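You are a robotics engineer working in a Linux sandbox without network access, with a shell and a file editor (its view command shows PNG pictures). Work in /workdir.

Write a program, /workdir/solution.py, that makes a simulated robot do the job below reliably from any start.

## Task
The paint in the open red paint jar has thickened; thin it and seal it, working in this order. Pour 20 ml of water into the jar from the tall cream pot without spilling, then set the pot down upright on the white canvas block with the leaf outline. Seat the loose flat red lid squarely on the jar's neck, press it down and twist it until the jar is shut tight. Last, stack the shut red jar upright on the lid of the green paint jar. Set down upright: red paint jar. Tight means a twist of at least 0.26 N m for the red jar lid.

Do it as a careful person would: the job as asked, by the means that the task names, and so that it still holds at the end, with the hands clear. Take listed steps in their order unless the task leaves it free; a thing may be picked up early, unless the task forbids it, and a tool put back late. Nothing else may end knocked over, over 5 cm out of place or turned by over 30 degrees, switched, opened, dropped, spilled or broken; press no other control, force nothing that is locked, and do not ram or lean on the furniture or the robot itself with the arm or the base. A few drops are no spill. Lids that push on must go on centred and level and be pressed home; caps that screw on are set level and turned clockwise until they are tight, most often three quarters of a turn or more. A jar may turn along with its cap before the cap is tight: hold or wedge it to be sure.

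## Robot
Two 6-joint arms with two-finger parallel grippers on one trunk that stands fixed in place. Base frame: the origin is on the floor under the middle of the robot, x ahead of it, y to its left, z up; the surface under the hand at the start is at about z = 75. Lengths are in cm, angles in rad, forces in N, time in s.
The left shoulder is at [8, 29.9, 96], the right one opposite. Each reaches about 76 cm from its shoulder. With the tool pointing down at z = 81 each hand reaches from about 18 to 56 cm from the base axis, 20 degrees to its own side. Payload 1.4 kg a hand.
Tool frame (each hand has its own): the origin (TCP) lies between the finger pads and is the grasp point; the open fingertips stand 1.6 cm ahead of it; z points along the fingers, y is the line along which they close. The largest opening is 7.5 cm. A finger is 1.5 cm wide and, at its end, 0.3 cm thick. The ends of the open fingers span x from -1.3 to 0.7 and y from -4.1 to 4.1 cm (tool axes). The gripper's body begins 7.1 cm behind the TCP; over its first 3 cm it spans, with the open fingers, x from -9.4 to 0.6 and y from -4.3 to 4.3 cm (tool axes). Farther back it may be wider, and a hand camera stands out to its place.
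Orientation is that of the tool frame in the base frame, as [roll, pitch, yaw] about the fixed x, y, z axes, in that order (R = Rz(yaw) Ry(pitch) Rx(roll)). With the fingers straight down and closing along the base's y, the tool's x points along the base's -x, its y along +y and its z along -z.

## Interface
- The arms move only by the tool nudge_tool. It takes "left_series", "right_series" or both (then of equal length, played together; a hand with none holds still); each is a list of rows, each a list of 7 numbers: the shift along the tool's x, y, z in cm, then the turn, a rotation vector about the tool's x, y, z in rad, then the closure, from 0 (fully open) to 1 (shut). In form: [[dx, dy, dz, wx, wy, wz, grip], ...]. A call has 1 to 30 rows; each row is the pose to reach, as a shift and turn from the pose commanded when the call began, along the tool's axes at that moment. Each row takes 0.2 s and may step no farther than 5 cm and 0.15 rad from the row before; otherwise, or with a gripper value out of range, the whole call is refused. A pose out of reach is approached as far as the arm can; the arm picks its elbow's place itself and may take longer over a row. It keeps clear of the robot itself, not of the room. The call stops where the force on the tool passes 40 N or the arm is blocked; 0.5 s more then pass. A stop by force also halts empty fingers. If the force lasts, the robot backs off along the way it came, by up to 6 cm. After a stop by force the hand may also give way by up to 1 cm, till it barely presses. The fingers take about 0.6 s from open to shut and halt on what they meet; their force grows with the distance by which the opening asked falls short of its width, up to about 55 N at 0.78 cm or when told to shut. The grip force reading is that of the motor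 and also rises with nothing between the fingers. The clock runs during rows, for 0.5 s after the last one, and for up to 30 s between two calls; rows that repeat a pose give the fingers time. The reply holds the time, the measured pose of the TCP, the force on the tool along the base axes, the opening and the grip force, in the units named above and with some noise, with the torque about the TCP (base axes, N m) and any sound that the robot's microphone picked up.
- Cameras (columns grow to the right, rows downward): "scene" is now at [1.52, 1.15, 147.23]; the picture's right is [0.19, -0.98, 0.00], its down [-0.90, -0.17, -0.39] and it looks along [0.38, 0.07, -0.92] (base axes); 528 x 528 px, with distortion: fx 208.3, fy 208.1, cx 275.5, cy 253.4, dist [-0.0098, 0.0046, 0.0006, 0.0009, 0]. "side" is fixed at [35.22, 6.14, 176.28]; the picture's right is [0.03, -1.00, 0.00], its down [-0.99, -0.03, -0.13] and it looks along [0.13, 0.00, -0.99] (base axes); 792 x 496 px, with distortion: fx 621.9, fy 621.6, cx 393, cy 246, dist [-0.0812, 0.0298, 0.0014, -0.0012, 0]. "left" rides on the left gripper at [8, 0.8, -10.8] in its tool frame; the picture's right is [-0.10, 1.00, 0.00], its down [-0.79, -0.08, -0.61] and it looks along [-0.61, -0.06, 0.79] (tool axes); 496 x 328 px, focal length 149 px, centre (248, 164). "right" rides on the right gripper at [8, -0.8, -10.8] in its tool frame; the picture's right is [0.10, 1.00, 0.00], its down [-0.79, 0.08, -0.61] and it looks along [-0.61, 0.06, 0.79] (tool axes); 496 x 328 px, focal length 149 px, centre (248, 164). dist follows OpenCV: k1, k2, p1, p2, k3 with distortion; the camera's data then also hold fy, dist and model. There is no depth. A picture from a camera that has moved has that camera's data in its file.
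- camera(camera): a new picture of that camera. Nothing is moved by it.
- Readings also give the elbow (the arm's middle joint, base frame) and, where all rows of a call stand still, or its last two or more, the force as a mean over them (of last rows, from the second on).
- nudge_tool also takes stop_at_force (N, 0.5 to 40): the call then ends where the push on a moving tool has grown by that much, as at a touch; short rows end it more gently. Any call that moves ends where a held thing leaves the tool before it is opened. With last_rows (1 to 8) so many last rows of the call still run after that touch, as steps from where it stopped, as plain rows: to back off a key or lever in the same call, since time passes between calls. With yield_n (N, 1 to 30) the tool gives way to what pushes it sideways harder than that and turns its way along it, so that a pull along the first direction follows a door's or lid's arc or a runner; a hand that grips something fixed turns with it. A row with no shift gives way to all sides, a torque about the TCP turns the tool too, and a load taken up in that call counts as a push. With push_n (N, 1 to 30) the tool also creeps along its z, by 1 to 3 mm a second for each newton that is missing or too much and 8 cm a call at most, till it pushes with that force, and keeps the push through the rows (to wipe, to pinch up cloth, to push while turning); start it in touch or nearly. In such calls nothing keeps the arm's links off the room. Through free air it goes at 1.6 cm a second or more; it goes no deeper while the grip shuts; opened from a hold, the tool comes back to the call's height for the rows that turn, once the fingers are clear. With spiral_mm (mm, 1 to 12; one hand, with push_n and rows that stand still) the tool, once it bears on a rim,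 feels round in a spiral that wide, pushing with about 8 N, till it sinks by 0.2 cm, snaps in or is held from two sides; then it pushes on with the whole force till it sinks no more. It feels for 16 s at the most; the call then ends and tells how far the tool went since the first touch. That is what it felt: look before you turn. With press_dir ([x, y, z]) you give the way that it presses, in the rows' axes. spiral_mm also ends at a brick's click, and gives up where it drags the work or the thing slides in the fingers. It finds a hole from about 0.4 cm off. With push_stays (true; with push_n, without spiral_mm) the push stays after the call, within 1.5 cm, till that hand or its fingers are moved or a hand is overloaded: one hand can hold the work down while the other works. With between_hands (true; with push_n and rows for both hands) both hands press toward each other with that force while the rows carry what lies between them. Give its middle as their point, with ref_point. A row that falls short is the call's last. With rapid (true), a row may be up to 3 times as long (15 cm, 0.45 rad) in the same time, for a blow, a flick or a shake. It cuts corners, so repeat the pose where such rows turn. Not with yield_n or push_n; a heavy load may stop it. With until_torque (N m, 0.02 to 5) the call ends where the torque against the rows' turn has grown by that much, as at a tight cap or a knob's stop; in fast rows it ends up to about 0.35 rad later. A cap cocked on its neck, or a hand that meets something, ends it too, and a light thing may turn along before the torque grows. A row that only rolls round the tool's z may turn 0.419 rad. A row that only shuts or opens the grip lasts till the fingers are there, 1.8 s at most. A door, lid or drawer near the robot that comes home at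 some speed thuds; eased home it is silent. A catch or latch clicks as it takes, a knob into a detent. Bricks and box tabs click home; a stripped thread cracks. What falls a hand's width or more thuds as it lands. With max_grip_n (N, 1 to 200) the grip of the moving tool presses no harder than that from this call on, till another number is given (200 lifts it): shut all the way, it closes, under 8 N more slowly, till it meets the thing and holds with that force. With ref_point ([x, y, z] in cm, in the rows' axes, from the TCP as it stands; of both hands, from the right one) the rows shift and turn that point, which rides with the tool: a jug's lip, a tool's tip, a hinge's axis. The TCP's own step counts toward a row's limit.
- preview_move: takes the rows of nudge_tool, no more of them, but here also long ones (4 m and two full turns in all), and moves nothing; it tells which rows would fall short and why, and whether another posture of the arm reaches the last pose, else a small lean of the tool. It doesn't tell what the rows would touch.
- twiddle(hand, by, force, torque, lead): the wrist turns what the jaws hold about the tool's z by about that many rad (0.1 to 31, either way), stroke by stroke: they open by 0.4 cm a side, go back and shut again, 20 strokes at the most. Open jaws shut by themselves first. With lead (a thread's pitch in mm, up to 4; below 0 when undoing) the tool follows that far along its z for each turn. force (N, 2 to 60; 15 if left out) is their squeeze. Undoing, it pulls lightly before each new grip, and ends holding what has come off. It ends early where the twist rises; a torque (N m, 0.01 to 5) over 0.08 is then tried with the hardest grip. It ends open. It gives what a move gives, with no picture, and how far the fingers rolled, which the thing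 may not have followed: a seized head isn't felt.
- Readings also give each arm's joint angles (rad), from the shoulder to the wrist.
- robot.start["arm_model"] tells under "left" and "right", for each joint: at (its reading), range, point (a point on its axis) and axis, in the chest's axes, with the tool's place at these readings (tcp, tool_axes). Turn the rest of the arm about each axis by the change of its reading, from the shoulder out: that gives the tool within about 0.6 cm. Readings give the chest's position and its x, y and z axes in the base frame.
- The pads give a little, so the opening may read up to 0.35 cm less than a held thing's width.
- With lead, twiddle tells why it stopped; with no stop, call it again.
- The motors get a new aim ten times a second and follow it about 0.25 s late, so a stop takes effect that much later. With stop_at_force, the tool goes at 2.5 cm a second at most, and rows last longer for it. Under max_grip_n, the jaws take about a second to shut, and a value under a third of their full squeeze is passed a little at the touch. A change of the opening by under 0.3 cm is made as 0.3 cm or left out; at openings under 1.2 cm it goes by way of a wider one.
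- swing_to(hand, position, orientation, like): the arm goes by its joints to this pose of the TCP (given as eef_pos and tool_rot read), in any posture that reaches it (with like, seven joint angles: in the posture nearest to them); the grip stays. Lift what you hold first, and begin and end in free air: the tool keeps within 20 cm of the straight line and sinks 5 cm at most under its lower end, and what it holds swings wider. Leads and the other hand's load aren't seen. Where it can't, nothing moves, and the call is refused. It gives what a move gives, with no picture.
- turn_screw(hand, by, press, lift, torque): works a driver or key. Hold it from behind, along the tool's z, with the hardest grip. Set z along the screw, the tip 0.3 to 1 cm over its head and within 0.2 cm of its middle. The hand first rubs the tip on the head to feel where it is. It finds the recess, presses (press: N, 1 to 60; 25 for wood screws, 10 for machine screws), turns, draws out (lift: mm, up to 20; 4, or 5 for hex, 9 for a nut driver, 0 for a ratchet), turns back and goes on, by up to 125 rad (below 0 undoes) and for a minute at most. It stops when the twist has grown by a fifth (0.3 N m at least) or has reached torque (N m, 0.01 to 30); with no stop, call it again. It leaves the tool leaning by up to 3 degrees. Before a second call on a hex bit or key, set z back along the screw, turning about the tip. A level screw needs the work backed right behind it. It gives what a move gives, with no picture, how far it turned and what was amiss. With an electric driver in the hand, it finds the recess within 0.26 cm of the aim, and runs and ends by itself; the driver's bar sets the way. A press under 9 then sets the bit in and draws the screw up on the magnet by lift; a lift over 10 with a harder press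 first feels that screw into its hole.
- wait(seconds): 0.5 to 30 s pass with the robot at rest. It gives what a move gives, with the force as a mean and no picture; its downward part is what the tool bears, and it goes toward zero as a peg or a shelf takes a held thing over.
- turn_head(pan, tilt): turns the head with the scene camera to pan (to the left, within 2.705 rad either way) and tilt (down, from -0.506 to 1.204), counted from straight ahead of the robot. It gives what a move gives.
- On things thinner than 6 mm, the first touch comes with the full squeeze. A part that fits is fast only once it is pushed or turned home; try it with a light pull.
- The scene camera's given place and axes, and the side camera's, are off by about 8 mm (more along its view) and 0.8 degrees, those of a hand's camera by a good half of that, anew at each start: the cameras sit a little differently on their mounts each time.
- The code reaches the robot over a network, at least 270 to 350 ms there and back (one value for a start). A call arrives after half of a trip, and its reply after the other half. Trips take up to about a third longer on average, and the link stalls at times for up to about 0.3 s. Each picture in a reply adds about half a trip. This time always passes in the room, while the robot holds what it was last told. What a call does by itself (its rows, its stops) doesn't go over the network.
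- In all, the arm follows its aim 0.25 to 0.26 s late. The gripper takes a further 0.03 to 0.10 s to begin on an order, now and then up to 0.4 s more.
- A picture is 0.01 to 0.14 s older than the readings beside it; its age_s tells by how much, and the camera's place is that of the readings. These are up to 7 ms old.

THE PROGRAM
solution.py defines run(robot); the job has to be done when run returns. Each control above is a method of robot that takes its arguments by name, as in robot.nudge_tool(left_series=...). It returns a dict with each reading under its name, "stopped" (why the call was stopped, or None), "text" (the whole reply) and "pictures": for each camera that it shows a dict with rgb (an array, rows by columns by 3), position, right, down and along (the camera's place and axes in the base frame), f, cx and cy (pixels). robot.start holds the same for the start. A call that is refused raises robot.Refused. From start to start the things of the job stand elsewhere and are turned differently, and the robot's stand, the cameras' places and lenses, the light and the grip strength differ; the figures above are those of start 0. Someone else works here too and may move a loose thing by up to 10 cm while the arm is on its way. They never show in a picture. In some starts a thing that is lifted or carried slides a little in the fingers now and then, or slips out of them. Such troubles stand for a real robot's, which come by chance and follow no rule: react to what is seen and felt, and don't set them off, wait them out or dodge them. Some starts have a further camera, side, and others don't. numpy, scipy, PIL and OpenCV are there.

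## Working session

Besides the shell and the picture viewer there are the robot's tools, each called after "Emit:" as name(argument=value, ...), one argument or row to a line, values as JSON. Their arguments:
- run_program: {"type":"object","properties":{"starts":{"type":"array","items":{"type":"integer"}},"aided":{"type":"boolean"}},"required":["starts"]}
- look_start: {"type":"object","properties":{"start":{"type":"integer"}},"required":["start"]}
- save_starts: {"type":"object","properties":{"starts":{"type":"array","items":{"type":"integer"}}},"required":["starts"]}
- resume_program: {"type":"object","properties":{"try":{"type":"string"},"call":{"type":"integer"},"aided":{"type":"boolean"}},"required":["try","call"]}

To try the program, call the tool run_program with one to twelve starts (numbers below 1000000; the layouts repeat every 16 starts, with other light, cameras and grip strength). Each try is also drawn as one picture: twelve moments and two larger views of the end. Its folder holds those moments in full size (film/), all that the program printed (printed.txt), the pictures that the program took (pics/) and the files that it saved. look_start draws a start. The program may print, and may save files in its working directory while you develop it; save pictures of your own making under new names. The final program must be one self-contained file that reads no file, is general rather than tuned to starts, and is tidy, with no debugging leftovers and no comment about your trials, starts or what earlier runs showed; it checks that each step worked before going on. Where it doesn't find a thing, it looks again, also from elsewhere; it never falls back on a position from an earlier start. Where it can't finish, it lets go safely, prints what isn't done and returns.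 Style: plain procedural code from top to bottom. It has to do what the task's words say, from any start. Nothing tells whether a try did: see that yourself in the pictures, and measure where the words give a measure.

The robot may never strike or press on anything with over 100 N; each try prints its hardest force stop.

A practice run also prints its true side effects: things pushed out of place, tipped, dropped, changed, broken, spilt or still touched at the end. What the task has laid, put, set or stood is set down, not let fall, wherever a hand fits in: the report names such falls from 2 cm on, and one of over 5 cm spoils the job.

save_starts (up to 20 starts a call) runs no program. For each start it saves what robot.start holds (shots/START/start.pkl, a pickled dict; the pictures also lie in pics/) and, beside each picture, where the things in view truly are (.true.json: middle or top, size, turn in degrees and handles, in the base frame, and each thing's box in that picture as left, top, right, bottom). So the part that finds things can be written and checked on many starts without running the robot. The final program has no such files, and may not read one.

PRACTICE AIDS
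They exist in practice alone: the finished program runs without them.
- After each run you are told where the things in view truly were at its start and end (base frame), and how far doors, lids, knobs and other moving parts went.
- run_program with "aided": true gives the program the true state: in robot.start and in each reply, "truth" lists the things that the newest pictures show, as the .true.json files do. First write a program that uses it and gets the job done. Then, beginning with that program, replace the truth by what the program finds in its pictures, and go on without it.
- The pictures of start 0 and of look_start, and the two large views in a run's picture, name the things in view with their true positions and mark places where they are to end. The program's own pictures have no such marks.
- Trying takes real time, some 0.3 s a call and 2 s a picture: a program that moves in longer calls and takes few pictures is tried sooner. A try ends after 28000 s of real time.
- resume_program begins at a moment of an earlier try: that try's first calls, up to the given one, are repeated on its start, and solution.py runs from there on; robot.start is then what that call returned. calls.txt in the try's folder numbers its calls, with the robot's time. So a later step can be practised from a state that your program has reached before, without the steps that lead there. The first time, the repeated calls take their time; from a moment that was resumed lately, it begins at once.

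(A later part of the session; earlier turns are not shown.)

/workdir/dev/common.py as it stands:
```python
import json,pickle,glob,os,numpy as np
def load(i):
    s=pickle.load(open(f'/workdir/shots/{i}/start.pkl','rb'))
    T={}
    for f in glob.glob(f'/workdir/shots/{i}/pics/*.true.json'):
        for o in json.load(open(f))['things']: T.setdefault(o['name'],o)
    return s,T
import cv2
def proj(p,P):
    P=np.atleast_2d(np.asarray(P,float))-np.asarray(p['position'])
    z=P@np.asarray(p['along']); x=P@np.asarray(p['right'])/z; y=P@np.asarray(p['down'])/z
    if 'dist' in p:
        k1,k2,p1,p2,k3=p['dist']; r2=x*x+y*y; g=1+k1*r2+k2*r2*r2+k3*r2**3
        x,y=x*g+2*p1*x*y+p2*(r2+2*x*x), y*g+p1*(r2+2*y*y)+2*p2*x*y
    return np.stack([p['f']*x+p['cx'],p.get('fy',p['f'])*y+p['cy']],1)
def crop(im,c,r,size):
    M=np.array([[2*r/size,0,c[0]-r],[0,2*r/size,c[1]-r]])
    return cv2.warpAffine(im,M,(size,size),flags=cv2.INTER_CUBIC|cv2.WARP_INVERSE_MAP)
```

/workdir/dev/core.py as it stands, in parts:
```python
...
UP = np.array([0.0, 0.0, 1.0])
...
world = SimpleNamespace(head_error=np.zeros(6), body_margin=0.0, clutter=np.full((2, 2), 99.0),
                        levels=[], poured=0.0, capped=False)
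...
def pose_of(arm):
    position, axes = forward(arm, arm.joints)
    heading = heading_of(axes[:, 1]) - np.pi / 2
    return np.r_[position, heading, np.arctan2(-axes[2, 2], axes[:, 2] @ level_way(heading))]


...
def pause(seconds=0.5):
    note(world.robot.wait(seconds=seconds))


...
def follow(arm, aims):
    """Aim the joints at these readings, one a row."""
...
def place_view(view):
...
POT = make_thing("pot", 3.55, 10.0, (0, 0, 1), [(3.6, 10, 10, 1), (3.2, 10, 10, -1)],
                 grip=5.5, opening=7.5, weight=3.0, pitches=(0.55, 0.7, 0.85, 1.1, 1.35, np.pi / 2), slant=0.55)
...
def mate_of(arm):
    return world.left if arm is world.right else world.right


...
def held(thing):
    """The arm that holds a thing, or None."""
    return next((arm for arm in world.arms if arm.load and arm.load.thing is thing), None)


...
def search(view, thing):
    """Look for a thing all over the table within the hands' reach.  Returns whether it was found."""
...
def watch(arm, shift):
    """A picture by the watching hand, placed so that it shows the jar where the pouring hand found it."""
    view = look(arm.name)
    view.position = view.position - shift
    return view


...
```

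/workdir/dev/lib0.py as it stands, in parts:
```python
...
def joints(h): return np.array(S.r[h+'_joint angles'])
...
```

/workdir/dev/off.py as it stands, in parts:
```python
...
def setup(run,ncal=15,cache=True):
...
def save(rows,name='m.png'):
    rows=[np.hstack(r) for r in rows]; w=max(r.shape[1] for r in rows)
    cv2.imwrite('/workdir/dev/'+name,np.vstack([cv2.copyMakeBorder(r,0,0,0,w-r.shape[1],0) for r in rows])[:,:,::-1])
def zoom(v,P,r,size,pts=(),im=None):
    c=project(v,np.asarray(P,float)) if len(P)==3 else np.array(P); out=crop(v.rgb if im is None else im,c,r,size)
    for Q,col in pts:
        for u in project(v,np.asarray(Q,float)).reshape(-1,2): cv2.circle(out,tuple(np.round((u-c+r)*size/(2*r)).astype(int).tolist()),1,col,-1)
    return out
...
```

View /workdir/dev/m2.png

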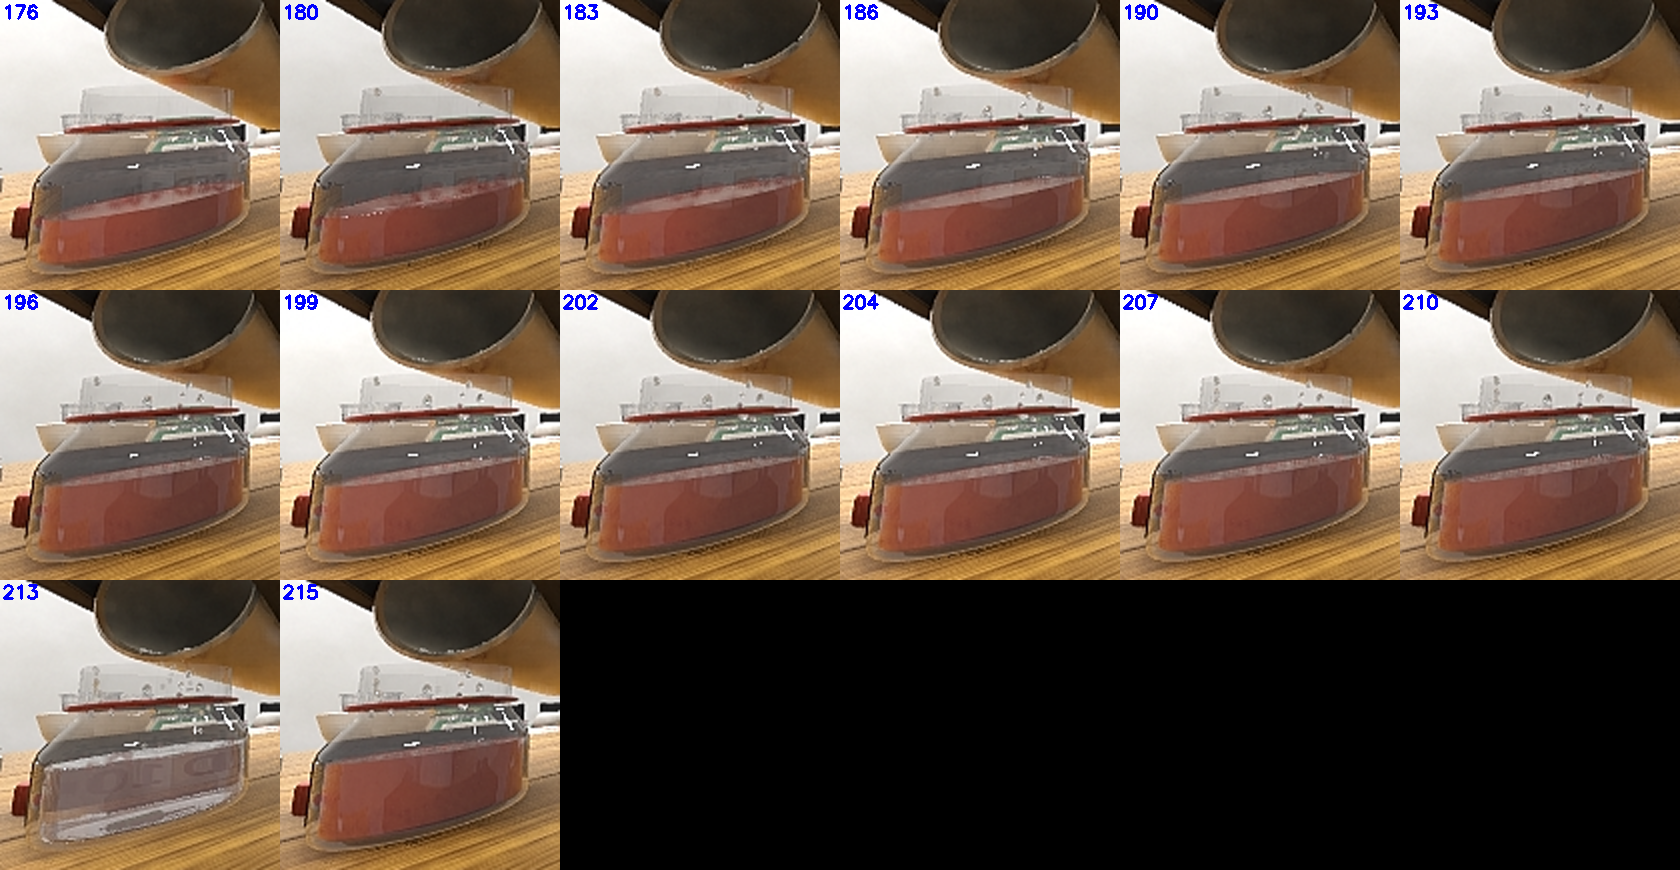

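```bash
cd /workdir/dev && for s in 622 629 631 628 624 634; do echo == $s; grep -E 'level|tilt' ../runs/062_start$s/debug.txt | tail -14 | cut -c1-200; done; sed -n 1,200p x0.py | wc -l; cat build.sh
```

```text
== 622
#138 tilt 1.280 is 1.278 #139 (6.6/1.7) #139 level 1.78 poured 0.1
#141 tilt 1.300 is 1.300 #142 (6.5/1.6) #142 level 1.79 poured 0.1
#144 tilt 1.320 is 1.314 #145 (6.1/2.1) #145 level 1.79 poured 0.2
#147 tilt 1.340 is 1.340 #148 (7.2/1.1) #148 level 2.02 poured 5.6
#150 tilt 1.360 is 1.354 #151 (10.4/1.5) #151 level 2.19 poured 9.7
#153 tilt 1.380 is 1.381 #154 (10.0/1.4) #154 level 2.38 poured 14.4
#156 tilt 1.390 is 1.393 #157 (10.1/0.9) #157 level 2.47 poured 16.5
#159 (6.2/1.6) #159 level 2.47 poured 16.4
#161 tilt 1.395 is 1.395 #162 (6.5/1.8) #162 level 2.47 poured 16.5
#164 (6.4/1.8) #164 level 2.48 poured 16.6
#166 tilt 1.400 is 1.395 #167 (6.6/1.4) #167 level 2.47 poured 16.5
#169 (6.1/1.6) #169 level 2.47 poured 16.5
#171 tilt 1.405 is 1.402 #172 (9.8/2.0) #172 level 2.74 poured 23.0
#174 (6.5/1.7) #174 level 2.61 poured 19.9
== 629
#163 tilt 1.460 is 1.455 #164 (3.8/1.3) #164 level 1.82 poured -0.1
#166 tilt 1.480 is 1.477 #167 (3.5/1.1) #167 level 1.80 poured -0.4
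#169 tilt 1.500 is 1.499 #170 (6.1/0.9) #170 level 2.12 poured 7.2
#172 tilt 1.520 is 1.513 #173 (7.1/0.6) #173 level 2.39 poured 13.6
#175 tilt 1.530 is 1.522 #176 (7.0/1.1) #176 level 2.49 poured 16.1
#178 (7.2/0.9) #178 level 2.50 poured 16.3
#180 tilt 1.535 is 1.538 #181 (7.9/0.9) #181 level 2.50 poured 16.4
#183 (7.8/1.0) #183 level 2.51 poured 16.6
#185 tilt 1.540 is 1.538 #186 (7.0/0.8) #186 level 2.50 poured 16.3
#188 (7.6/1.1) #188 level 2.50 poured 16.4
#190 tilt 1.545 is 1.538 #191 (7.6/1.2) #191 level 2.51 poured 16.5
#193 (7.6/1.0) #193 level 2.50 poured 16.2
#195 tilt 1.550 is 1.550 #196 (7.4/0.8) #196 level 2.58 poured 18.3
#198 (4.1/1.1) #198 level 2.61 poured 19.0
== 631
#138 tilt 1.280 is 1.273 #139 (6.4/1.4) #139 level 1.83 poured -0.4
#141 tilt 1.300 is 1.295 #142 (6.9/1.5) #142 level 1.83 poured -0.3
#144 tilt 1.320 is 1.314 #145 (6.3/1.4) #145 level 1.83 poured -0.3
#147 tilt 1.340 is 1.340 #148 (6.2/1.9) #148 level 2.05 poured 5.0
#150 tilt 1.360 is 1.359 #151 (7.8/1.6) #151 level 2.16 poured 7.5
#153 tilt 1.380 is 1.378 #154 (6.8/1.1) #154 level 2.25 poured 9.8
#156 tilt 1.400 is 1.399 #157 (7.7/3.4) #157 level 2.58 poured 17.8
#159 (5.9/1.1) #159 level 2.44 poured 14.2
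#161 tilt 1.410 is 1.413 #162 (9.3/3.5) #162 level 2.74 poured 21.4
#164 (5.6/2.0) #164 level 2.59 poured 18.0
#166 tilt 1.415 is 1.414 #167 (5.5/1.9) #167 level 2.60 poured 18.1
#169 (6.0/1.9) #169 level 2.58 poured 17.8
#171 tilt 1.420 is 1.422 #172 (9.7/2.4) #172 level 2.85 poured 24.1
#174 (6.2/2.0) #174 level 2.75 poured 21.7
== 628
#164 tilt 1.300 is 1.299 #165 (2.8/1.0) #165 level 2.16 poured 9.9
#167 tilt 1.320 is 1.317 #168 (2.8/1.3) #168 level 2.32 poured 13.9
#170 tilt 1.330 is 1.326 #171 (3.3/1.2) #171 level 2.41 poured 16.0
#173 (3.2/1.3) #173 level 2.42 poured 16.1
#175 tilt 1.335 is 1.334 #176 (3.1/1.8) #176 level 2.41 poured 15.9
#178 (3.2/1.2) #178 level 2.40 poured 15.8
#180 tilt 1.340 is 1.340 #181 (3.7/1.5) #181 level 2.45 poured 17.0
#183 (3.6/1.6) #183 level 2.43 poured 16.6
#185 tilt 1.345 is 1.345 #186 (3.2/1.6) #186 level 2.49 poured 18.0
#188 (3.5/1.5) #188 level 2.50 poured 18.2
#190 tilt 1.350 is 1.345 #191 (3.5/1.4) #191 level 2.49 poured 18.0
#193 (3.3/1.6) #193 level 2.49 poured 17.9
#195 tilt 1.355 is 1.352 #196 (3.8/1.7) #196 level 2.53 poured 18.9
#198 (3.9/1.7) #198 level 2.53 poured 19.0
== 624
#142 tilt 1.300 is 1.298 #143 (7.2/1.3) #143 level 1.84 poured -0.1
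#145 tilt 1.320 is 1.322 #146 (6.3/0.9) #146 level 1.98 poured 3.4
#148 tilt 1.340 is 1.340 #149 (11.1/1.0) #149 level 2.15 poured 7.5
#151 tilt 1.360 is 1.359 #152 (6.2/0.9) #152 level 2.21 poured 8.9
#154 tilt 1.380 is 1.381 #155 (11.2/1.1) #155 level 2.48 poured 15.4
#157 (6.9/1.4) #157 level 2.39 poured 13.2
#159 tilt 1.390 is 1.389 #160 (5.9/0.8) #160 level 2.48 poured 15.5
#162 (5.8/0.5) #162 level 2.48 poured 15.4
#164 tilt 1.395 is 1.389 #165 (6.6/0.9) #165 level 2.48 poured 15.5
#167 (6.5/1.1) #167 level 2.51 poured 16.1
#169 tilt 1.400 is 1.400 #170 (11.2/1.0) #170 level 2.70 poured 20.6
#172 (6.2/0.7) #172 level 2.60 poured 18.2
#174 tilt 1.405 is 1.400 #175 (5.7/0.6) #175 level 2.59 poured 18.1
#177 (7.0/0.9) #177 level 2.61 poured 18.5
== 634
#141 tilt 1.300 is 1.293 #142 (5.4/2.5) #142 level 1.78 poured -0.6
#144 tilt 1.320 is 1.317 #145 (5.4/2.3) #145 level 1.77 poured -0.7
#147 tilt 1.340 is 1.337 #148 (5.3/2.1) #148 level 1.77 poured -0.5
#150 tilt 1.360 is 1.355 #151 (4.4/1.7) #151 level 2.02 poured 5.5
#153 tilt 1.380 is 1.372 #154 (5.9/1.1) #154 level 2.08 poured 6.8
#156 tilt 1.400 is 1.396 #157 (7.0/1.1) #157 level 2.37 poured 13.7
#159 tilt 1.410 is 1.402 #160 (7.7/1.0) #160 level 2.33 poured 12.9
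#162 tilt 1.420 is 1.412 #163 (7.8/0.9) #163 level 2.40 poured 14.4
#165 tilt 1.430 is 1.424 #166 (7.2/1.0) #166 level 2.48 poured 16.5
#168 (7.0/1.2) #168 level 2.49 poured 16.7
#170 tilt 1.435 is 1.428 #171 (7.2/0.9) #171 level 2.54 poured 17.8
#173 (9.1/0.8) #173 level 2.55 poured 18.0
#175 tilt 1.440 is 1.440 #176 (8.5/1.1) #176 level 2.64 poured 20.3
#178 (7.8/0.8) #178 level 2.65 poured 20.6
18
#!/bin/bash
# build.sh [experiment.py]  -> dev build ; build.sh final -> clean build ; build.sh core -> only core.py
cd /workdir/dev; cat p[0-9]_*.py > core.py
if [ "$1" = core ]; then exit; fi
if [ "$1" = final ]; then grep -v '#DEV' core.py > ../solution.py; else cat core.py $1 devwrap.py > ../solution.py; fi
python3 -m py_compile ../solution.py; rm -rf ../__pycache__
```

```bash
cd /workdir/dev && grep -E 'level|tilt|gap' ../runs/062_start633/debug.txt | cut -c1-260; cat t94.py; cat devwrap.py; grep -n '#DEV' p*.py
```

```text
#116 (7.4/1.6) #116 level 1.80 poured 0.0
#119 gap 0.80 #120 gap 0.47 #121 gap 0.45 #122 gap 0.48 #123 gap 0.43 #124 gap 0.45 #125 gap 0.45 #126 gap 0.41 #128 tilt 1.200 is 1.201 #129 (6.4/1.8) #129 level 1.77 poured -0.4
#131 tilt 1.220 is 1.217 #132 (5.5/1.9) #132 level 1.76 poured -0.4
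#134 tilt 1.240 is 1.242 #135 (5.7/1.9) #135 level 1.77 poured -0.1
#137 tilt 1.260 is 1.257 #138 (5.0/1.8) #138 level 1.77 poured -0.2
#140 tilt 1.280 is 1.278 #141 (5.0/2.1) #141 level 1.75 poured -0.4
#143 tilt 1.300 is 1.298 #144 (5.5/1.8) #144 level 1.80 poured 0.6
#146 tilt 1.320 is 1.316 #147 (5.9/2.0) #147 level 1.81 poured 0.9
#149 tilt 1.340 is 1.339 #150 (5.7/1.6) #150 level 1.80 poured 0.5
#152 tilt 1.360 is 1.363 #153 (5.2/1.6) #153 level 1.79 poured 0.2
#155 tilt 1.380 is 1.384 #156 (2.0/0.7) #156 level 3.28 poured 35.9
#158 (3.3/1.9) #158 level 2.60 poured 19.7
from off import *
import sys,re,glob,io,contextlib
rows=[]
for f in sorted(sum([glob.glob(f'../runs/{a}*/debug.txt') for a in sys.argv[1:]],[])):
    run=f.split('/')[2]; txt=open(f).read()
    M=re.findall(r'#(\d+) tilt (\S+) is (\S+).*poured (\S+)',txt)
    if not M: continue
    with contextlib.redirect_stdout(io.StringIO()): D,V,T=setup(run)
    G=[]
    for k,t,i,_ in M[:6]:
        v=[v for v in V if v.call==int(k)+1][0]; r=D['log'][int(k)-1]['reply']
        for a in world.arms: read_arm(a,r)
        a=max(world.arms,key=lambda a:a.opening); h=pose_of(a)[3]; T=v.truth
        P=T['brush pot']; tt=np.radians(P['tilt']); w=level_way(h); n=level_way(h+np.pi/2)
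        lip=np.array(P['centre'])+5*(np.cos(tt)*UP+np.sin(tt)*w)+3.55*(np.cos(tt)*w-np.sin(tt)*UP)-at_height(T['red paint jar']['centre'],81)
        G.append((lip@w,lip[2]-(lip@w+2.1)/np.tan(tt),tt-float(i)))
    g=[float(x) for k,x in re.findall(r'#(\d+) gap (\S+)',txt) if int(k)<int(M[0][0])]
    rows.append((g[-1],run[:3],run[9:],a.name[0],np.array(g),np.mean(G,0),r[a.name+'_gripper_force'],a.opening))
for r in sorted(rows,key=lambda r:r[0]): print(*r[1:])


# ================= dev wrapper: record / replay =================
import pickle as _pk, traceback as _tb, os as _os, time as _tm
class _Rec:
    def __init__(s, robot, replay=None):
        s.r=robot; s.log=[]; s.Refused=robot.Refused; s.start=robot.start; s.old=[]
        if replay:
            D=_pk.load(open(f'/workdir/runs/{replay[0]}/log.pkl','rb')); s.start=D['start']; s.old=D['log'][:replay[1]]
        s.truth={o['name']:o for o in s.start.get('truth',[])}
    def __getattr__(s,name):
        def call(**kw):
            k=len(s.log)
            if k<len(s.old):
                e=s.old[k]
                if e['name']!=name: raise SystemExit(f'replay mismatch at {k+1}: {name} vs {e["name"]}')
                r=e['reply']
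            else:
                try: r=getattr(s.r,name)(**kw)
                except s.Refused as x: r=x.args; print('  REFUSED',name,x)
            s.log.append(dict(name=name,kw=kw,reply=r))
            if isinstance(r,tuple): raise s.Refused(*r)
            for o in r.get('truth',[]): s.truth[o['name']]=o
            if k>=len(s.old):
                if r.get('stopped'): print(f'  [{k+1}] STOPPED',r['stopped'])
                for key in r:
                    if key not in _KNOWN and not any(key.endswith(e) for e in _ENDS): print(f'  [{k+1}]',key,':',r[key])
            return r
        return call
_KNOWN={'stopped','stops so far','text','time_s','chest position','chest axes','head pan, tilt','truth','pictures','taken'}
_ENDS=('_eef_pos','_tool_rot','_ft_force','_ft_torque','_gripper_width','_gripper_force','joint angles','_elbow','mean force',"z of")
_main=globals().get('experiment') or run
def run(robot):
    import builtins
    np.set_printoptions(precision=2,suppress=True,linewidth=200)
    rec=_Rec(robot,globals().get('REPLAY')); t=_tm.process_time()
    _f=open('debug.txt','w')
    def _p(*a,**k):
        if len(rec.log)<len(rec.old): return
        builtins.print(f'#{len(rec.log)}',*a,**k,file=_f,flush=True)
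        if not str(a[0]).startswith(('gap','sight','set down','level','pot drop','tilt','touch','lid in','twisted','meeting','turned','stacked','pot on','wood','plan ','ring','(','canvas w','mouth','calib','cpu','early')): builtins.print(f'#{len(rec.log)}',*a,**k)
    globals()['print']=_p
    try: _main(rec)
    finally:
        _pk.dump(dict(start=rec.start,log=rec.log),open('log.pkl','wb')); print('cpu',round(_tm.process_time()-t))
p3_find.py:82:    print(f"canvas wood {wood_mask(rgb).mean():.2f} blank {blank.mean():.2f} marks {len(marks)} round {roundness:.2f}")  #DEV
p5_hand.py:45:    print(f"sight {thing.name} {foot} moved {foot - thing.foot} score {score:.2f}")  #DEV
p5_hand.py:60:    print(f"wood on {thing.name} {share:.2f}")  #DEV
p5_hand.py:103:    print(f"pot drop {drops[np.argmax(steps * (abs(drops - first) < 0.5))]:.2f} score {100 * steps.max():.2f}")  #DEV
p5_hand.py:145:    print(f"set down {arm.load.thing.name}: {pose_of(arm) - pose}")  #DEV
p8_gauge.py:24:    print(f"ring {aside[n]:.2f} {up[n]:.2f} {ridges[n, 8:].mean():.2f} {scores[n]:.2f}")  #DEV
p8_gauge.py:45:    print(f"({steps.max():.1f}/{(steps - near).max():.1f})", end=" ")  #DEV
p8_gauge.py:55:    print(f"level {level:.2f} poured {world.poured:.1f}")  #DEV
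p8_gauge.py:70:        print(f"gap {gap:.2f}", end=" ")  #DEV
p8_gauge.py:98:            print(f"tilt {1.18 + 0.005 * n:.3f} is {pose_of(arm)[4] - arm.load.pitch:.3f}", end=" ")  #DEV
p8_seal.py:40:    print(f"touch {pose_of(arm)[:3] - pose[:3]}")  #DEV
p8_seal.py:49:    print(f"mouth {foot - guess} off {lid.foot - foot} {score:.2f}")  #DEV
p8_seal.py:60:        print(f"lid in hand {arm.load.foot} {(foot - position) @ axes} {score:.2f}")  #DEV
p8_seal.py:87:    print(f"twisted: {pose_of(arm) - poses[-1]} T {arm.torque} F {arm.force}")  #DEV
p8_seal.py:133:        print(f"turned {turned:.2f} twist {torque:.2f}") if torque > 0.2 or turned > 1.39 else 0  #DEV
p8_seal.py:144:    print(f"meeting {foot} {hold}")  #DEV
p9_run.py:41:        print(f"plan {plan.pourer.name} p{plan.load.pitch} {plan.foot} {plan.ready} h {plan.heading:.2f} sw {plan.swing} side {plan.side:.2f} bare {JAR.yaw:.2f}")  #DEV
p9_run.py:68:    print(f"pot on canvas at {(POT.foot - CANVAS.foot) @ about(2, CANVAS.yaw)}")  #DEV
p9_run.py:86:    print(f"stacked off by {JAR.foot - GREEN.foot}")  #DEV
```

```bash
cd /workdir/dev && cat off.py; cat > t97.py <<'E'
import pickle,sys,numpy as np
for run in sys.argv[1:]:
    D=pickle.load(open(f'../runs/{run}/log.pkl','rb'))
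    import re
    txt=open(f'../runs/{run}/debug.txt').read()
    L={int(k):float(p) for k,p in re.findall(r'#(\d+) level \S+ poured (\S+)',txt)}
    Tl={int(k)+1:(t,i) for k,t,i in re.findall(r'#(\d+) tilt (\S+) is (\S+)',txt)}
    print(run)
    for k,p in L.items():
        r=D['log'][k-1]['reply']; T={o['name']:o for o in r.get('truth',[])}
        P=T.get('brush pot',{})
        s='left' if r['left_gripper_width']>3 else 'right'
        print(k,Tl.get(k,''),p,P.get('centre'),P.get('tilt'),P.get('foot_top_z'),r[s+'_gripper_width'],r[s+'_ft_force'],np.round(r[s+'_joint angles'],3)[[1,3,4]])
E
python3 t97.py 062_start633 062_start631 062_start629 | cut -c1-200
```

```text
# offline helpers
import core,pickle,os,numpy as np,cv2
from core import *
from common import crop
np.set_printoptions(precision=2,suppress=True,linewidth=200)
def setup(run,ncal=15,cache=True):
    D=pickle.load(open(f'/workdir/runs/{run}/log.pkl','rb'))
    world.head_error=np.zeros(6); world.left,world.right=world.arms=[make_arm(n,D['start']) for n in('left','right')]
    V=[]; T={o['name']:o for o in D['start'].get('truth',[])}
    for k,e in enumerate(D['log']):
        if e['name']!='camera' and not isinstance(e['reply'],tuple) and 'left_eef_pos' in e['reply'] and k+1<len(D['log']) and D['log'][k+1]['name']=='camera':
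            for a in world.arms: read_arm(a,e['reply'])
        if e['name']=='camera':
            v=make_view(e['kw']['camera'],e['reply']['pictures'][e['kw']['camera']]); v.call=k+1
            T=dict(T); T.update({o['name']:o for o in e['reply'].get('truth',[])}); v.truth=T; V.append(v)
    f=f'/workdir/dev/cache/{run}.pkl'; os.makedirs('/workdir/dev/cache',exist_ok=True)
    if cache and os.path.exists(f): e=pickle.load(open(f,'rb')); apply_errors(e[:26],[]); world.head_error=e[26:32]
    else:
        H=[v for v in V if v.arm][:14]; calibrate(H); align_head([v for v in V if not v.arm and v.call>H[-1].call][0],H)
        pickle.dump(np.r_[np.concatenate([np.r_[a.offsets,a.sag,a.mount[0]-a.read_mount[0],turn_vector(a.mount[1]@a.read_mount[1].T)] for a in world.arms]),world.head_error],open(f,'wb'))
    for v in V: place_view(v)
    return D,V,T
def save(rows,name='m.png'):
    rows=[np.hstack(r) for r in rows]; w=max(r.shape[1] for r in rows)
    cv2.imwrite('/workdir/dev/'+name,np.vstack([cv2.copyMakeBorder(r,0,0,0,w-r.shape[1],0) for r in rows])[:,:,::-1])
def zoom(v,P,r,size,pts=(),im=None):
    c=project(v,np.asarray(P,float)) if len(P)==3 else np.array(P); out=crop(v.rgb if im is None else im,c,r,size)
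    for Q,col in pts:
        for u in project(v,np.asarray(Q,float)).reshape(-1,2): cv2.circle(out,tuple(np.round((u-c+r)*size/(2*r)).astype(int).tolist()),1,col,-1)
    return out
def circ(c,r,z,n=40): return at_height(c,z)+r*level_way(np.arange(n)*2*np.pi/n)
062_start633Traceback (most recent call last):
  File "/workdir/dev/t97.py", line 12, in <module>
    s='left' if r['left_gripper_width']>3 else 'right'
                ~^^^^^^^^^^^^^^^^^^^^^^
KeyError: 'left_gripper_width'
```

```bash
cd /workdir/dev && sed -i "s/P=T.get('brush pot',{})/P=T.get('brush pot',{}); r=D['log'][k-2]['reply']/" t97.py && python3 t97.py 062_start633 062_start631 062_start629 | cut -c1-200
cat > t98.py <<'E'
from off import *
import sys,re
run=sys.argv[1]; D,V,T=setup(run); txt=open(f'../runs/{run}/debug.txt').read()
L={int(k):float(p) for k,p in re.findall(r'#(\d+) level \S+ poured (\S+)',txt)}
ims=[]
for v in V:
    if v.call in L:
        c=np.array(v.truth['red paint jar']['centre'])+2*UP
        z=zoom(v,c,75,400)[::-1,::-1].copy(); cv2.putText(z,f'{v.call} {L[v.call]}',(2,18),0,.6,(0,0,255),2); ims.append(z)
ims=ims[-8:]
save([ims[:4],ims[4:]])
E
python3 t98.py 062_start633
```

```text
062_start633
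116  0.0 [45.6, -1.3, 83.7] 62 [77.5, 89.8] 6.85 [-4.7, -6.1, -3.9] [0.932 1.019 1.114]
129 ('1.200', '1.201') -0.4 [45.4, -0.8, 83.4] 68 [77.5, 89.2] 6.85 [-2.5, -3.7, -1.6] [0.974 0.979 1.133]
132 ('1.220', '1.217') -0.4 [45.4, -0.8, 83.5] 69 [77.6, 89.3] 6.85 [-2.3, -4.2, -2.0] [0.977 0.974 1.138]
135 ('1.240', '1.242') -0.1 [45.4, -0.7, 83.5] 71 [77.8, 89.3] 6.85 [-5.5, -6.6, -2.6] [0.993 0.948 1.159]
138 ('1.260', '1.257') -0.2 [45.3, -0.6, 83.6] 71 [77.9, 89.3] 6.85 [-3.5, -5.6, -2.3] [1.004 0.93  1.175]
141 ('1.280', '1.278') -0.4 [45.3, -0.6, 83.7] 73 [78.0, 89.3] 6.85 [-5.1, -5.6, -2.9] [1.011 0.923 1.183]
144 ('1.300', '1.298') 0.6 [45.3, -0.4, 83.8] 74 [78.2, 89.3] 6.85 [-1.9, -4.8, -1.5] [1.019 0.908 1.192]
147 ('1.320', '1.316') 0.9 [45.2, -0.5, 83.8] 75 [78.3, 89.3] 6.85 [-5.0, -5.7, -1.6] [1.028 0.897 1.204]
150 ('1.340', '1.339') 0.5 [45.2, -0.4, 83.9] 76 [78.5, 89.3] 6.85 [-4.6, -5.3, -2.5] [1.044 0.873 1.223]
153 ('1.360', '1.363') 0.2 [45.2, -0.4, 83.9] 78 [78.6, 89.2] 6.85 [2.9, 4.4, -0.4] [1.052 0.86  1.229]
156 ('1.380', '1.384') 35.9 [45.2, -0.4, 84.0] 79 [78.8, 89.2] 6.85 [-4.8, -7.1, -2.8] [1.068 0.84  1.25 ]
158  19.7 [45.2, -0.3, 84.0] 79 [78.8, 89.2] 6.85 [-3.0, -5.0, -2.8] [1.068 0.838 1.25 ]
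062_start631
115  0.0 [44.1, -17.1, 83.6] 63 [76.8, 90.4] 6.87 [-3.6, -3.3, -2.0] [0.691 1.513 1.016]
127 ('1.200', '1.204') -0.6 [43.9, -16.4, 83.0] 65 [76.3, 89.7] 6.87 [-3.6, -4.0, -1.2] [0.745 1.485 1.028]
130 ('1.220', '1.221') -0.4 [43.9, -16.3, 83.1] 66 [76.5, 89.7] 6.87 [-2.1, -1.7, -1.8] [0.756 1.468 1.042]
133 ('1.240', '1.239') -0.3 [44.0, -16.3, 83.2] 67 [76.6, 89.7] 6.87 [-3.2, -3.5, -1.9] [0.763 1.461 1.049]
136 ('1.260', '1.261') -0.6 [43.9, -16.2, 83.2] 68 [76.7, 89.8] 6.87 [-1.8, -2.3, -1.7] [0.771 1.452 1.059]
139 ('1.280', '1.273') -0.4 [43.9, -16.2, 83.3] 68 [76.8, 89.8] 6.87 [-3.2, -3.0, -2.2] [0.777 1.449 1.065]
142 ('1.300', '1.295') -0.3 [43.9, -16.0, 83.4] 70 [77.0, 89.8] 6.87 [-2.0, -1.9, -2.4] [0.78  1.447 1.068]
145 ('1.320', '1.314') -0.3 [43.9, -16.1, 83.5] 71 [77.1, 89.8] 6.87 [-2.4, -1.3, -1.9] [0.794 1.431 1.084]
148 ('1.340', '1.340') 5.0 [43.9, -16.1, 83.5] 72 [77.2, 89.8] 6.87 [-4.7, -4.2, -1.6] [0.805 1.422 1.094]
151 ('1.360', '1.359') 7.5 [43.9, -16.0, 83.6] 73 [77.4, 89.8] 6.87 [-3.5, -3.9, -2.0] [0.813 1.415 1.103]
154 ('1.380', '1.378') 9.8 [43.8, -16.0, 83.6] 74 [77.5, 89.8] 6.87 [-3.2, -3.1, -1.6] [0.819 1.41  1.11 ]
157 ('1.400', '1.399') 17.8 [43.8, -16.0, 83.7] 76 [77.6, 89.8] 6.87 [-3.3, -4.8, -1.9] [0.827 1.403 1.119]
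159  14.2 [43.8, -16.0, 83.7] 76 [77.6, 89.8] 6.87 [-3.6, -3.4, -2.5] [0.827 1.401 1.119]
162 ('1.410', '1.413') 21.4 [43.8, -16.0, 83.8] 76 [77.7, 89.8] 6.87 [-2.9, -3.6, 0.2] [0.834 1.396 1.124]
164  18.0 [43.8, -15.9, 83.8] 76 [77.7, 89.8] 6.87 [-2.8, -3.2, -1.3] [0.834 1.396 1.126]
167 ('1.415', '1.414') 18.1 [43.8, -15.9, 83.8] 76 [77.7, 89.8] 6.87 [-1.9, -2.9, -1.5] [0.834 1.396 1.126]
169  17.8 [43.8, -15.9, 83.8] 76 [77.7, 89.8] 6.87 [-1.5, -2.2, -2.4] [0.836 1.396 1.126]
172 ('1.420', '1.422') 24.1 [43.8, -16.0, 83.8] 77 [77.8, 89.8] 6.87 [-3.3, -3.1, -1.4] [0.841 1.389 1.133]
174  21.7 [43.8, -15.9, 83.8] 77 [77.8, 89.8] 6.87 [-1.3, -3.0, -0.7] [0.841 1.389 1.134]
062_start629
112  0.0 [42.1, -1.0, 83.7] 56 [76.7, 90.6] 6.83 [-2.6, -4.4, -3.0] [0.859 1.154 1.112]
125 ('1.200', '1.199') -0.6 [41.8, -0.5, 82.8] 62 [76.1, 89.6] 6.83 [-0.5, -2.5, -1.9] [0.897 1.145 1.098]
128 ('1.220', '1.215') -0.9 [41.7, -0.4, 82.9] 63 [76.2, 89.7] 6.83 [-3.0, -4.2, -1.6] [0.906 1.131 1.114]
131 ('1.240', '1.237') -0.4 [41.7, -0.4, 83.0] 64 [76.4, 89.7] 6.83 [-1.6, -2.0, -2.1] [0.909 1.126 1.119]
134 ('1.260', '1.258') -0.3 [41.7, -0.3, 83.1] 65 [76.5, 89.7] 6.83 [-2.8, -4.3, -1.6] [0.916 1.119 1.126]
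137 ('1.280', '1.276') -0.3 [41.6, -0.3, 83.2] 66 [76.6, 89.7] 6.83 [-3.5, -5.9, -2.3] [0.92  1.115 1.129]
140 ('1.300', '1.297') -0.2 [41.6, -0.2, 83.3] 67 [76.7, 89.8] 6.83 [-2.6, -5.3, -2.6] [0.925 1.11  1.133]
143 ('1.320', '1.311') 0.2 [41.6, -0.2, 83.3] 68 [76.9, 89.8] 6.83 [-0.5, -1.5, -2.3] [0.932 1.098 1.143]
146 ('1.340', '1.336') 0.3 [41.6, -0.2, 83.2] 66 [76.6, 89.8] 6.83 [-1.6, -3.6, -2.1] [0.944 1.086 1.154]
149 ('1.360', '1.358') 0.4 [41.5, 0.0, 83.3] 67 [76.8, 89.9] 6.83 [1.5, -0.7, -1.1] [0.949 1.08  1.157]
152 ('1.380', '1.380') 0.2 [41.5, -0.1, 83.4] 68 [76.9, 89.9] 6.83 [-3.2, -4.9, -2.8] [0.96  1.066 1.171]
155 ('1.400', '1.395') 0.2 [41.5, 0.0, 83.4] 69 [77.0, 89.9] 6.83 [-2.1, -4.7, -1.8] [0.967 1.059 1.178]
158 ('1.420', '1.419') 0.4 [41.5, 0.0, 83.5] 70 [77.1, 89.9] 6.83 [-2.9, -4.9, -2.8] [0.972 1.056 1.182]
161 ('1.440', '1.439') -0.2 [41.5, 0.0, 83.5] 72 [77.2, 89.9] 6.83 [-2.6, -5.6, -1.3] [0.988 1.035 1.201]
164 ('1.460', '1.455') -0.1 [41.4, 0.2, 83.6] 72 [77.4, 89.9] 6.83 [-1.2, -2.8, -2.4] [0.993 1.028 1.206]
167 ('1.480', '1.477') -0.4 [41.4, 0.2, 83.7] 74 [77.5, 89.9] 6.83 [-0.3, -1.6, -1.6] [1.007 1.011 1.222]
170 ('1.500', '1.499') 7.2 [41.3, 0.2, 83.8] 75 [77.7, 89.9] 6.83 [-2.4, -6.7, -1.9] [1.019 0.993 1.237]
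173 ('1.520', '1.513') 13.6 [41.3, 0.2, 83.8] 76 [77.7, 89.9] 6.83 [-2.2, -5.6, -1.7] [1.026 0.986 1.246]
176 ('1.530', '1.522') 16.1 [41.3, 0.3, 83.9] 76 [77.8, 89.9] 6.83 [-1.9, -4.0, -2.3] [1.028 0.986 1.246]
178  16.3 [41.3, 0.3, 83.8] 76 [77.8, 89.9] 6.83 [0.1, -3.9, -1.7] [1.028 0.984 1.246]
181 ('1.535', '1.538') 16.4 [41.3, 0.3, 83.9] 77 [77.9, 89.9] 6.83 [-3.1, -5.5, -2.2] [1.035 0.977 1.253]
183  16.6 [41.3, 0.3, 83.9] 77 [77.9, 89.9] 6.83 [-2.7, -5.4, -1.0] [1.035 0.977 1.253]
186 ('1.540', '1.538') 16.3 [41.3, 0.3, 83.9] 77 [77.9, 89.9] 6.83 [-2.4, -3.8, -1.4] [1.037 0.976 1.253]
188  16.4 [41.3, 0.4, 83.9] 77 [77.9, 89.9] 6.83 [-2.1, -5.3, -1.8] [1.037 0.976 1.253]
191 ('1.545', '1.538') 16.5 [41.3, 0.4, 83.9] 77 [77.9, 89.9] 6.83 [-0.4, -1.9, -1.9] [1.037 0.976 1.253]
193  16.2 [41.2, 0.3, 83.9] 77 [77.9, 89.9] 6.83 [-2.1, -6.9, -3.2] [1.042 0.967 1.262]
196 ('1.550', '1.550') 18.3 [41.3, 0.3, 83.9] 78 [78.0, 89.8] 6.83 [1.3, 0.7, -1.4] [1.042 0.97  1.257]
198  19.0 [41.3, 0.3, 83.9] 78 [78.0, 89.8] 6.83 [0.4, 0.9, -1.2] [1.042 0.972 1.257]
calibration: 91 pairs of pictures agree within 0.52 px
```

View /workdir/dev/m.png

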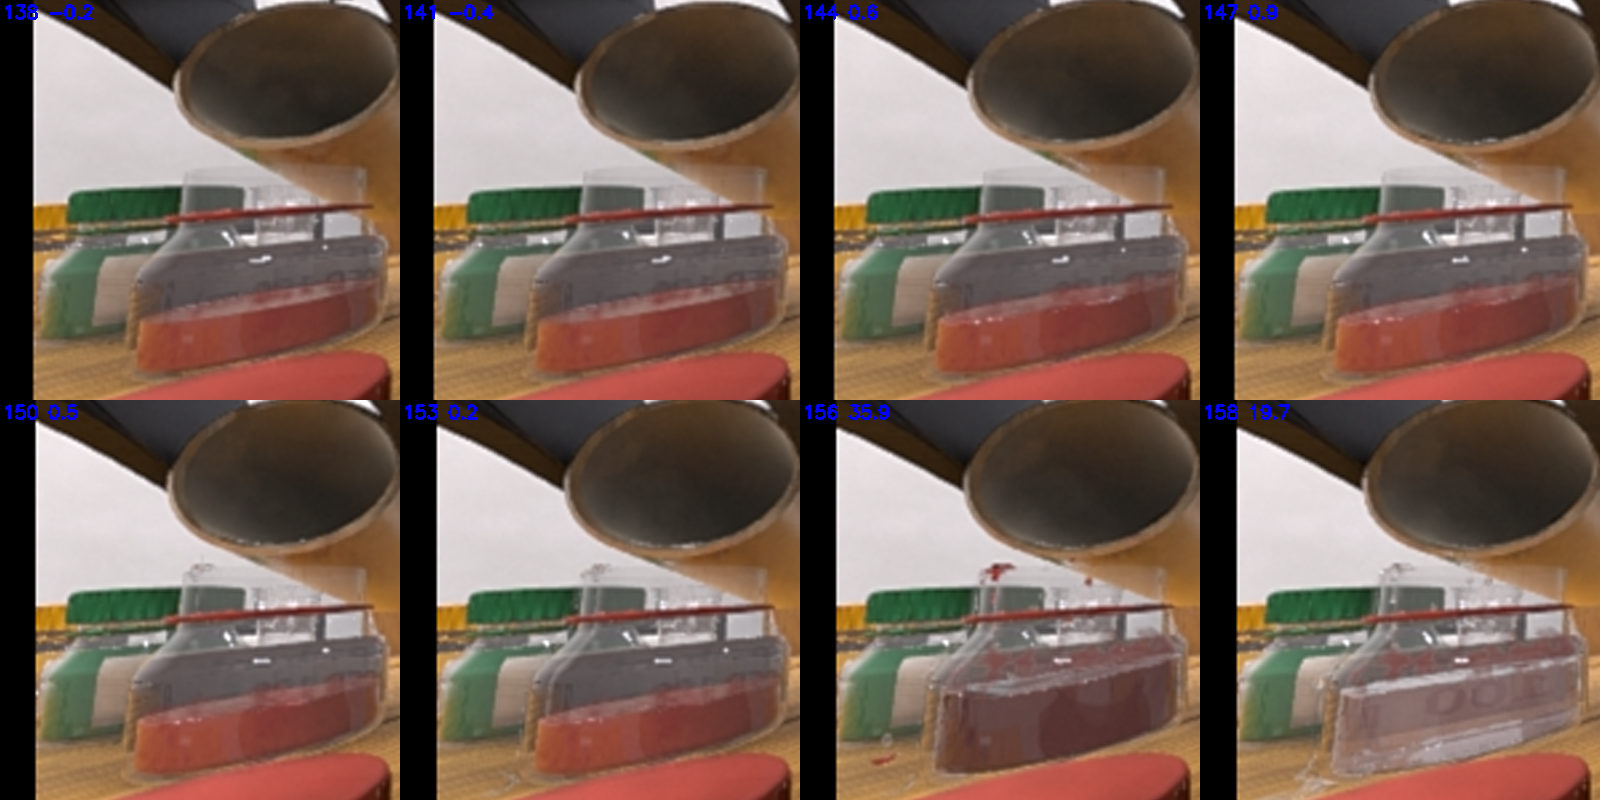

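```bash
cd /workdir/dev && cat > t99.py <<'E'
import sys,glob,json,cv2,numpy as np
from scipy import ndimage
d=sys.argv[1]; a,b=map(int,sys.argv[2:4]); x0,x1,y0,y1=map(int,sys.argv[4:8])
out=[]
for f in sorted(glob.glob(d+'/pics/*_[lr]*.png')):
    n=int(f.split('/')[-1][:3])
    if a<=n<=b:
        im=cv2.imread(f)[::-1,::-1].astype(float); g=2*im[...,2]-im[...,1]
        ys=np.arange(y0,y1,.05); prof=np.median([ndimage.map_coordinates(g,[ys-(x-x0)*.2,np.full(len(ys),x)],order=1) for x in range(x0,x1)],0)
        s=ndimage.gaussian_filter1d(prof,14,order=1); lev=ys[s.argmax()]
        r=np.log((im[...,2]+8)/(im[...,1]+8)); yr=np.arange(185,200,.05); pr=np.mean([ndimage.map_coordinates(r,[yr-(x-x0)*.06,np.full(len(yr),x)],order=1) for x in range(x0,x1)],0)
        ring=np.average(yr,weights=np.maximum(pr-.6*pr.max(),0))
        out.append((n,lev-ring))
l0=np.mean([l for n,l in out[:4]]); print([(n,round(25*(l-l0)/(out[-1][1]-l0),1)) for n,l in out])
E
python3 t99.py ../runs/063_start725 163 215 70 100 212 236
cat > t100.py <<'E'
import sys,re,glob
for f in sorted(sum([glob.glob(f'../runs/{a}*/debug.txt') for a in sys.argv[1:]],[])):
    S=[]
    for l in open(f).read().splitlines():
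        m=re.search(r'level \S+ poured (\S+)',l); t=re.search(r'tilt (\S+) is (\S+)',l)
        if m and t: S.append([float(t[1]),float(t[2]),float(m[1])])
        elif m and S: S[-1][2]=float(m[1])
    k=[i for i,s in enumerate(S) if s[2]>1.5]
    if not k: continue
    t0=S[k[0]][1]
    print(f.split('/')[2][:3],f.split('/')[2][9:],' '.join(f'{1000*(s[1]-t0):.0f}:{s[2]:.1f}' for s in S[k[0]:]))
E
python3 t100.py 05[0-9] 06 | tail -75
```

```text
[(163, np.float64(0.1)), (167, np.float64(0.0)), (170, np.float64(-0.1)), (173, np.float64(0.0)), (176, np.float64(0.1)), (180, np.float64(2.9)), (183, np.float64(3.8)), (186, np.float64(6.0)), (190, np.float64(10.5)), (193, np.float64(12.5)), (196, np.float64(16.1)), (199, np.float64(16.0)), (202, np.float64(15.9)), (204, np.float64(16.0)), (207, np.float64(17.9)), (210, np.float64(18.1)), (213, np.float64(23.1)), (215, np.float64(25.0))]
057 300 0:8.7 14:14.0 28:13.7 42:16.4 47:16.7 50:18.6 54:18.6 58:20.5
057 301 0:2.1 16:7.1 41:11.3 53:9.6 76:17.2
057 302 0:5.3 13:6.6 40:12.1 54:15.9 54:16.1 64:17.9 64:17.9 78:23.3
057 303 0:6.6 19:9.3 45:14.0 52:14.7 62:20.9
057 304 0:2.7 17:8.9 40:11.9 55:15.8 55:16.0 67:17.1 71:18.0 70:18.1 78:20.7
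057 305 0:3.5 21:11.0 35:15.3 36:15.9 41:16.0 50:17.8 52:17.1 61:18.0 63:18.7 72:20.4
057 306 0:3.4 18:8.6 41:12.2 54:15.2 66:17.7 70:18.7 71:18.5 80:21.2
057 307 0:5.6 17:11.6 34:10.1 45:13.0 57:15.0 66:17.7 66:17.8 76:24.1
057 308 0:4.9 15:7.6 39:13.0 52:15.0 53:15.4 55:16.1 65:17.5 67:17.6 76:20.1
057 309 0:1.6 21:11.1 36:9.4 57:16.7 57:14.1 69:19.8
057 310 0:4.2 14:7.1 41:13.0 55:17.8 55:21.0
057 312 0:2.2 21:1.3 41:0.1 61:0.6 82:-0.2 102:3.7 126:7.6 140:10.9 162:19.5
058 100 0:3.3 17:8.6 37:11.9 49:14.1 44:14.4 52:15.9 65:16.5 68:18.0 68:18.4
058 101 0:3.7 19:9.5 37:6.7 62:16.6 45:13.9 56:16.5 57:17.9 68:16.2 75:20.4
058 102 0:6.1 22:10.0 43:14.5 38:16.1 44:16.3 50:16.0 52:16.5 62:18.0 62:21.6
058 103 0:3.5 16:5.4 33:7.4 55:15.4 45:13.2 59:13.7 73:14.8 84:18.7 89:21.4
058 104 0:2.3 15:4.6 34:9.1 56:13.6 50:13.9 52:15.2 59:17.2 65:18.8 71:19.4
058 105 0:2.2 17:3.8 41:7.2 58:9.8 77:16.8 74:19.5
058 107 0:2.1 18:5.6 39:8.7 54:16.4 49:18.7 62:18.5 64:18.0 65:18.2 69:17.8 67:17.8 74:17.8 74:17.8 88:17.6 93:17.3 94:17.5 96:17.4 101:17.4 109:17.5 110:17.3 115:17.3 117:17.2 119:17.3 130:17.2 138:17.2 140:17.5 147:17.5 147:17.3 157:17.1 158:17.7 162:17.9 173:17.7 176:17.6 180:17.7 185:18.4 191:18.3 197:18.1 197:18.1 208:18.5 209:18.4 217:18.3 225:18.7 227:18.1 236:18.6 241:21.2
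058 98 0:3.4 19:5.3 35:8.0 59:17.3 42:13.9 54:14.8 63:17.3 70:23.9
059 400 0:3.4 19:4.7 40:7.9 59:12.0 78:18.4 78:20.6
059 401 0:4.0 24:7.2 41:9.2 63:13.6 76:16.4 76:17.9 81:19.8
059 402 0:3.4 22:6.7 38:10.2 50:14.4 67:17.8 69:18.4 78:20.2
059 403 0:6.5 18:3.1 33:10.4 50:17.4 54:17.9 59:16.5 68:17.4 73:17.8 78:19.0
059 404 0:3.8 19:6.6 42:8.7 60:11.9 71:14.6 83:16.7 91:19.2
059 405 0:26.6
059 406 0:4.4 25:10.5 36:15.2 43:15.6 43:16.0 50:17.5 57:18.0 58:17.1 64:17.7 71:19.2
059 411 0:10.8 18:15.6 20:10.5 37:14.6 46:14.3 58:16.7 63:17.5 68:17.6 68:17.3 77:16.9 81:20.7
059 412 0:6.0 13:7.9 38:12.5 43:13.4 57:16.6 61:16.2 69:17.7 75:18.4 75:18.4 89:20.9
059 413 0:4.0 20:8.1 43:12.5 48:15.2 53:16.5 53:16.6 66:21.5
059 414 0:3.8 21:5.6 50:10.8 60:13.9 72:18.8
059 415 0:9.9 21:16.1 21:13.7 35:13.6 43:16.3 43:16.4 57:17.4 57:16.9 64:18.9
060 496 0:1.8 19:4.5 41:7.5 53:12.7 65:16.5 70:17.7 77:19.0
060 498 0:4.3 16:7.0 36:11.6 50:13.5 59:15.9 68:19.0
060 499 0:3.3 18:6.6 43:11.3 51:12.2 67:16.8 71:18.2 82:22.3
060 500 0:2.1 18:8.0 40:14.3 50:16.7 52:16.4 62:17.4 64:17.1 64:17.5 75:19.9
060 503 0:5.8 19:10.0 36:15.5 48:21.0
060 504 0:3.4 20:6.8 47:9.4 65:13.2 75:17.3 81:21.6
060 505 0:2.8 20:13.3 26:16.0 39:19.9
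060 506 0:2.3 21:7.4 39:9.6 60:14.1 71:21.5
060 509 0:6.7 16:9.9 37:12.9 48:14.5 63:17.3 63:19.2
060 511 0:2.3 15:4.0 39:7.4 53:10.8 70:15.3 77:16.6 77:16.2 83:17.1 83:17.2 90:18.9
060 517 0:2.9 28:9.5 42:14.7 -407:14.4 -403:13.5 -390:14.0 -379:14.3 -372:13.9 -360:13.9 -352:13.7 -341:14.2 -329:14.2 -320:14.0 -308:14.4 -301:14.3 -291:14.1 -276:13.7 -272:14.0 -258:13.8 -246:13.9 -237:13.8 -229:13.8 -217:13.9 -203:13.7 -203:13.8 -192:13.6 -182:14.0 -166:13.8 -156:15.9 -156:16.6 -147:16.5 -147:16.5 -143:19.5
062 620 0:4.7 24:12.3 36:17.3 47:20.0
062 621 0:6.5 23:12.5 30:13.7 45:16.8 45:17.1 52:18.9
062 622 0:5.6 14:9.7 41:14.4 53:16.4 55:16.6 55:16.5 62:19.9
062 623 0:7.6 21:12.1 35:13.1 50:17.0 50:16.7 57:18.6
062 624 0:3.4 18:7.5 37:8.9 59:13.2 67:15.4 67:16.1 78:18.2 78:18.5
062 625 0:7.6 24:11.2 38:13.3 49:14.9 50:16.1 54:15.9 66:18.7
062 628 0:3.6 21:9.9 39:13.9 48:16.1 56:15.8 62:16.6 67:18.2 67:17.9 74:19.0
062 629 0:7.2 14:13.6 23:16.3 39:16.6 39:16.4 39:16.2 51:19.0
062 631 0:5.0 19:7.5 38:9.8 59:14.2 73:18.0 74:17.8 82:21.7
062 632 0:4.7 19:7.1 38:10.7 57:14.9 68:20.2
062 633 0:19.7
062 634 0:5.5 17:6.8 41:13.7 47:12.9 57:14.4 69:16.7 73:18.0 85:20.6
```

```bash
cd /workdir/dev && cat > x96.py <<'E'
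REPLAY=('062_start631',145)
_gauge=gauge
def gauge(view):
    _gauge(view)
    if len(world.robot.log)>=145:
        arm=held(POT); w=mate_of(arm); shift=np.zeros(3)
        p0=view.position.copy(); place_view(view); shift=view.position-p0
        q0=arm.joints.copy(); a0=arm.aim.copy(); P0=pose_of(arm)
        for i in range(36):
            follow(arm,np.array([arm.aim+(0,0,0,.003,0,0)])); q1=arm.joints.copy()
            pause(3.0); _gauge(watch(w,shift))
            print('W',round(1000*(arm.aim-a0)[3]),np.round(1000*(q1-q0))[1:4],np.round(1000*(arm.joints-q0))[1:4],round(1000*(pose_of(arm)-P0)[4]),(pose_of(arm)-P0)[:3],f'{world.poured:.1f}')
        raise SystemExit
E
cat x0.py x96.py > xx.py; ./build.sh xx.py
```

```text
(no output)
```

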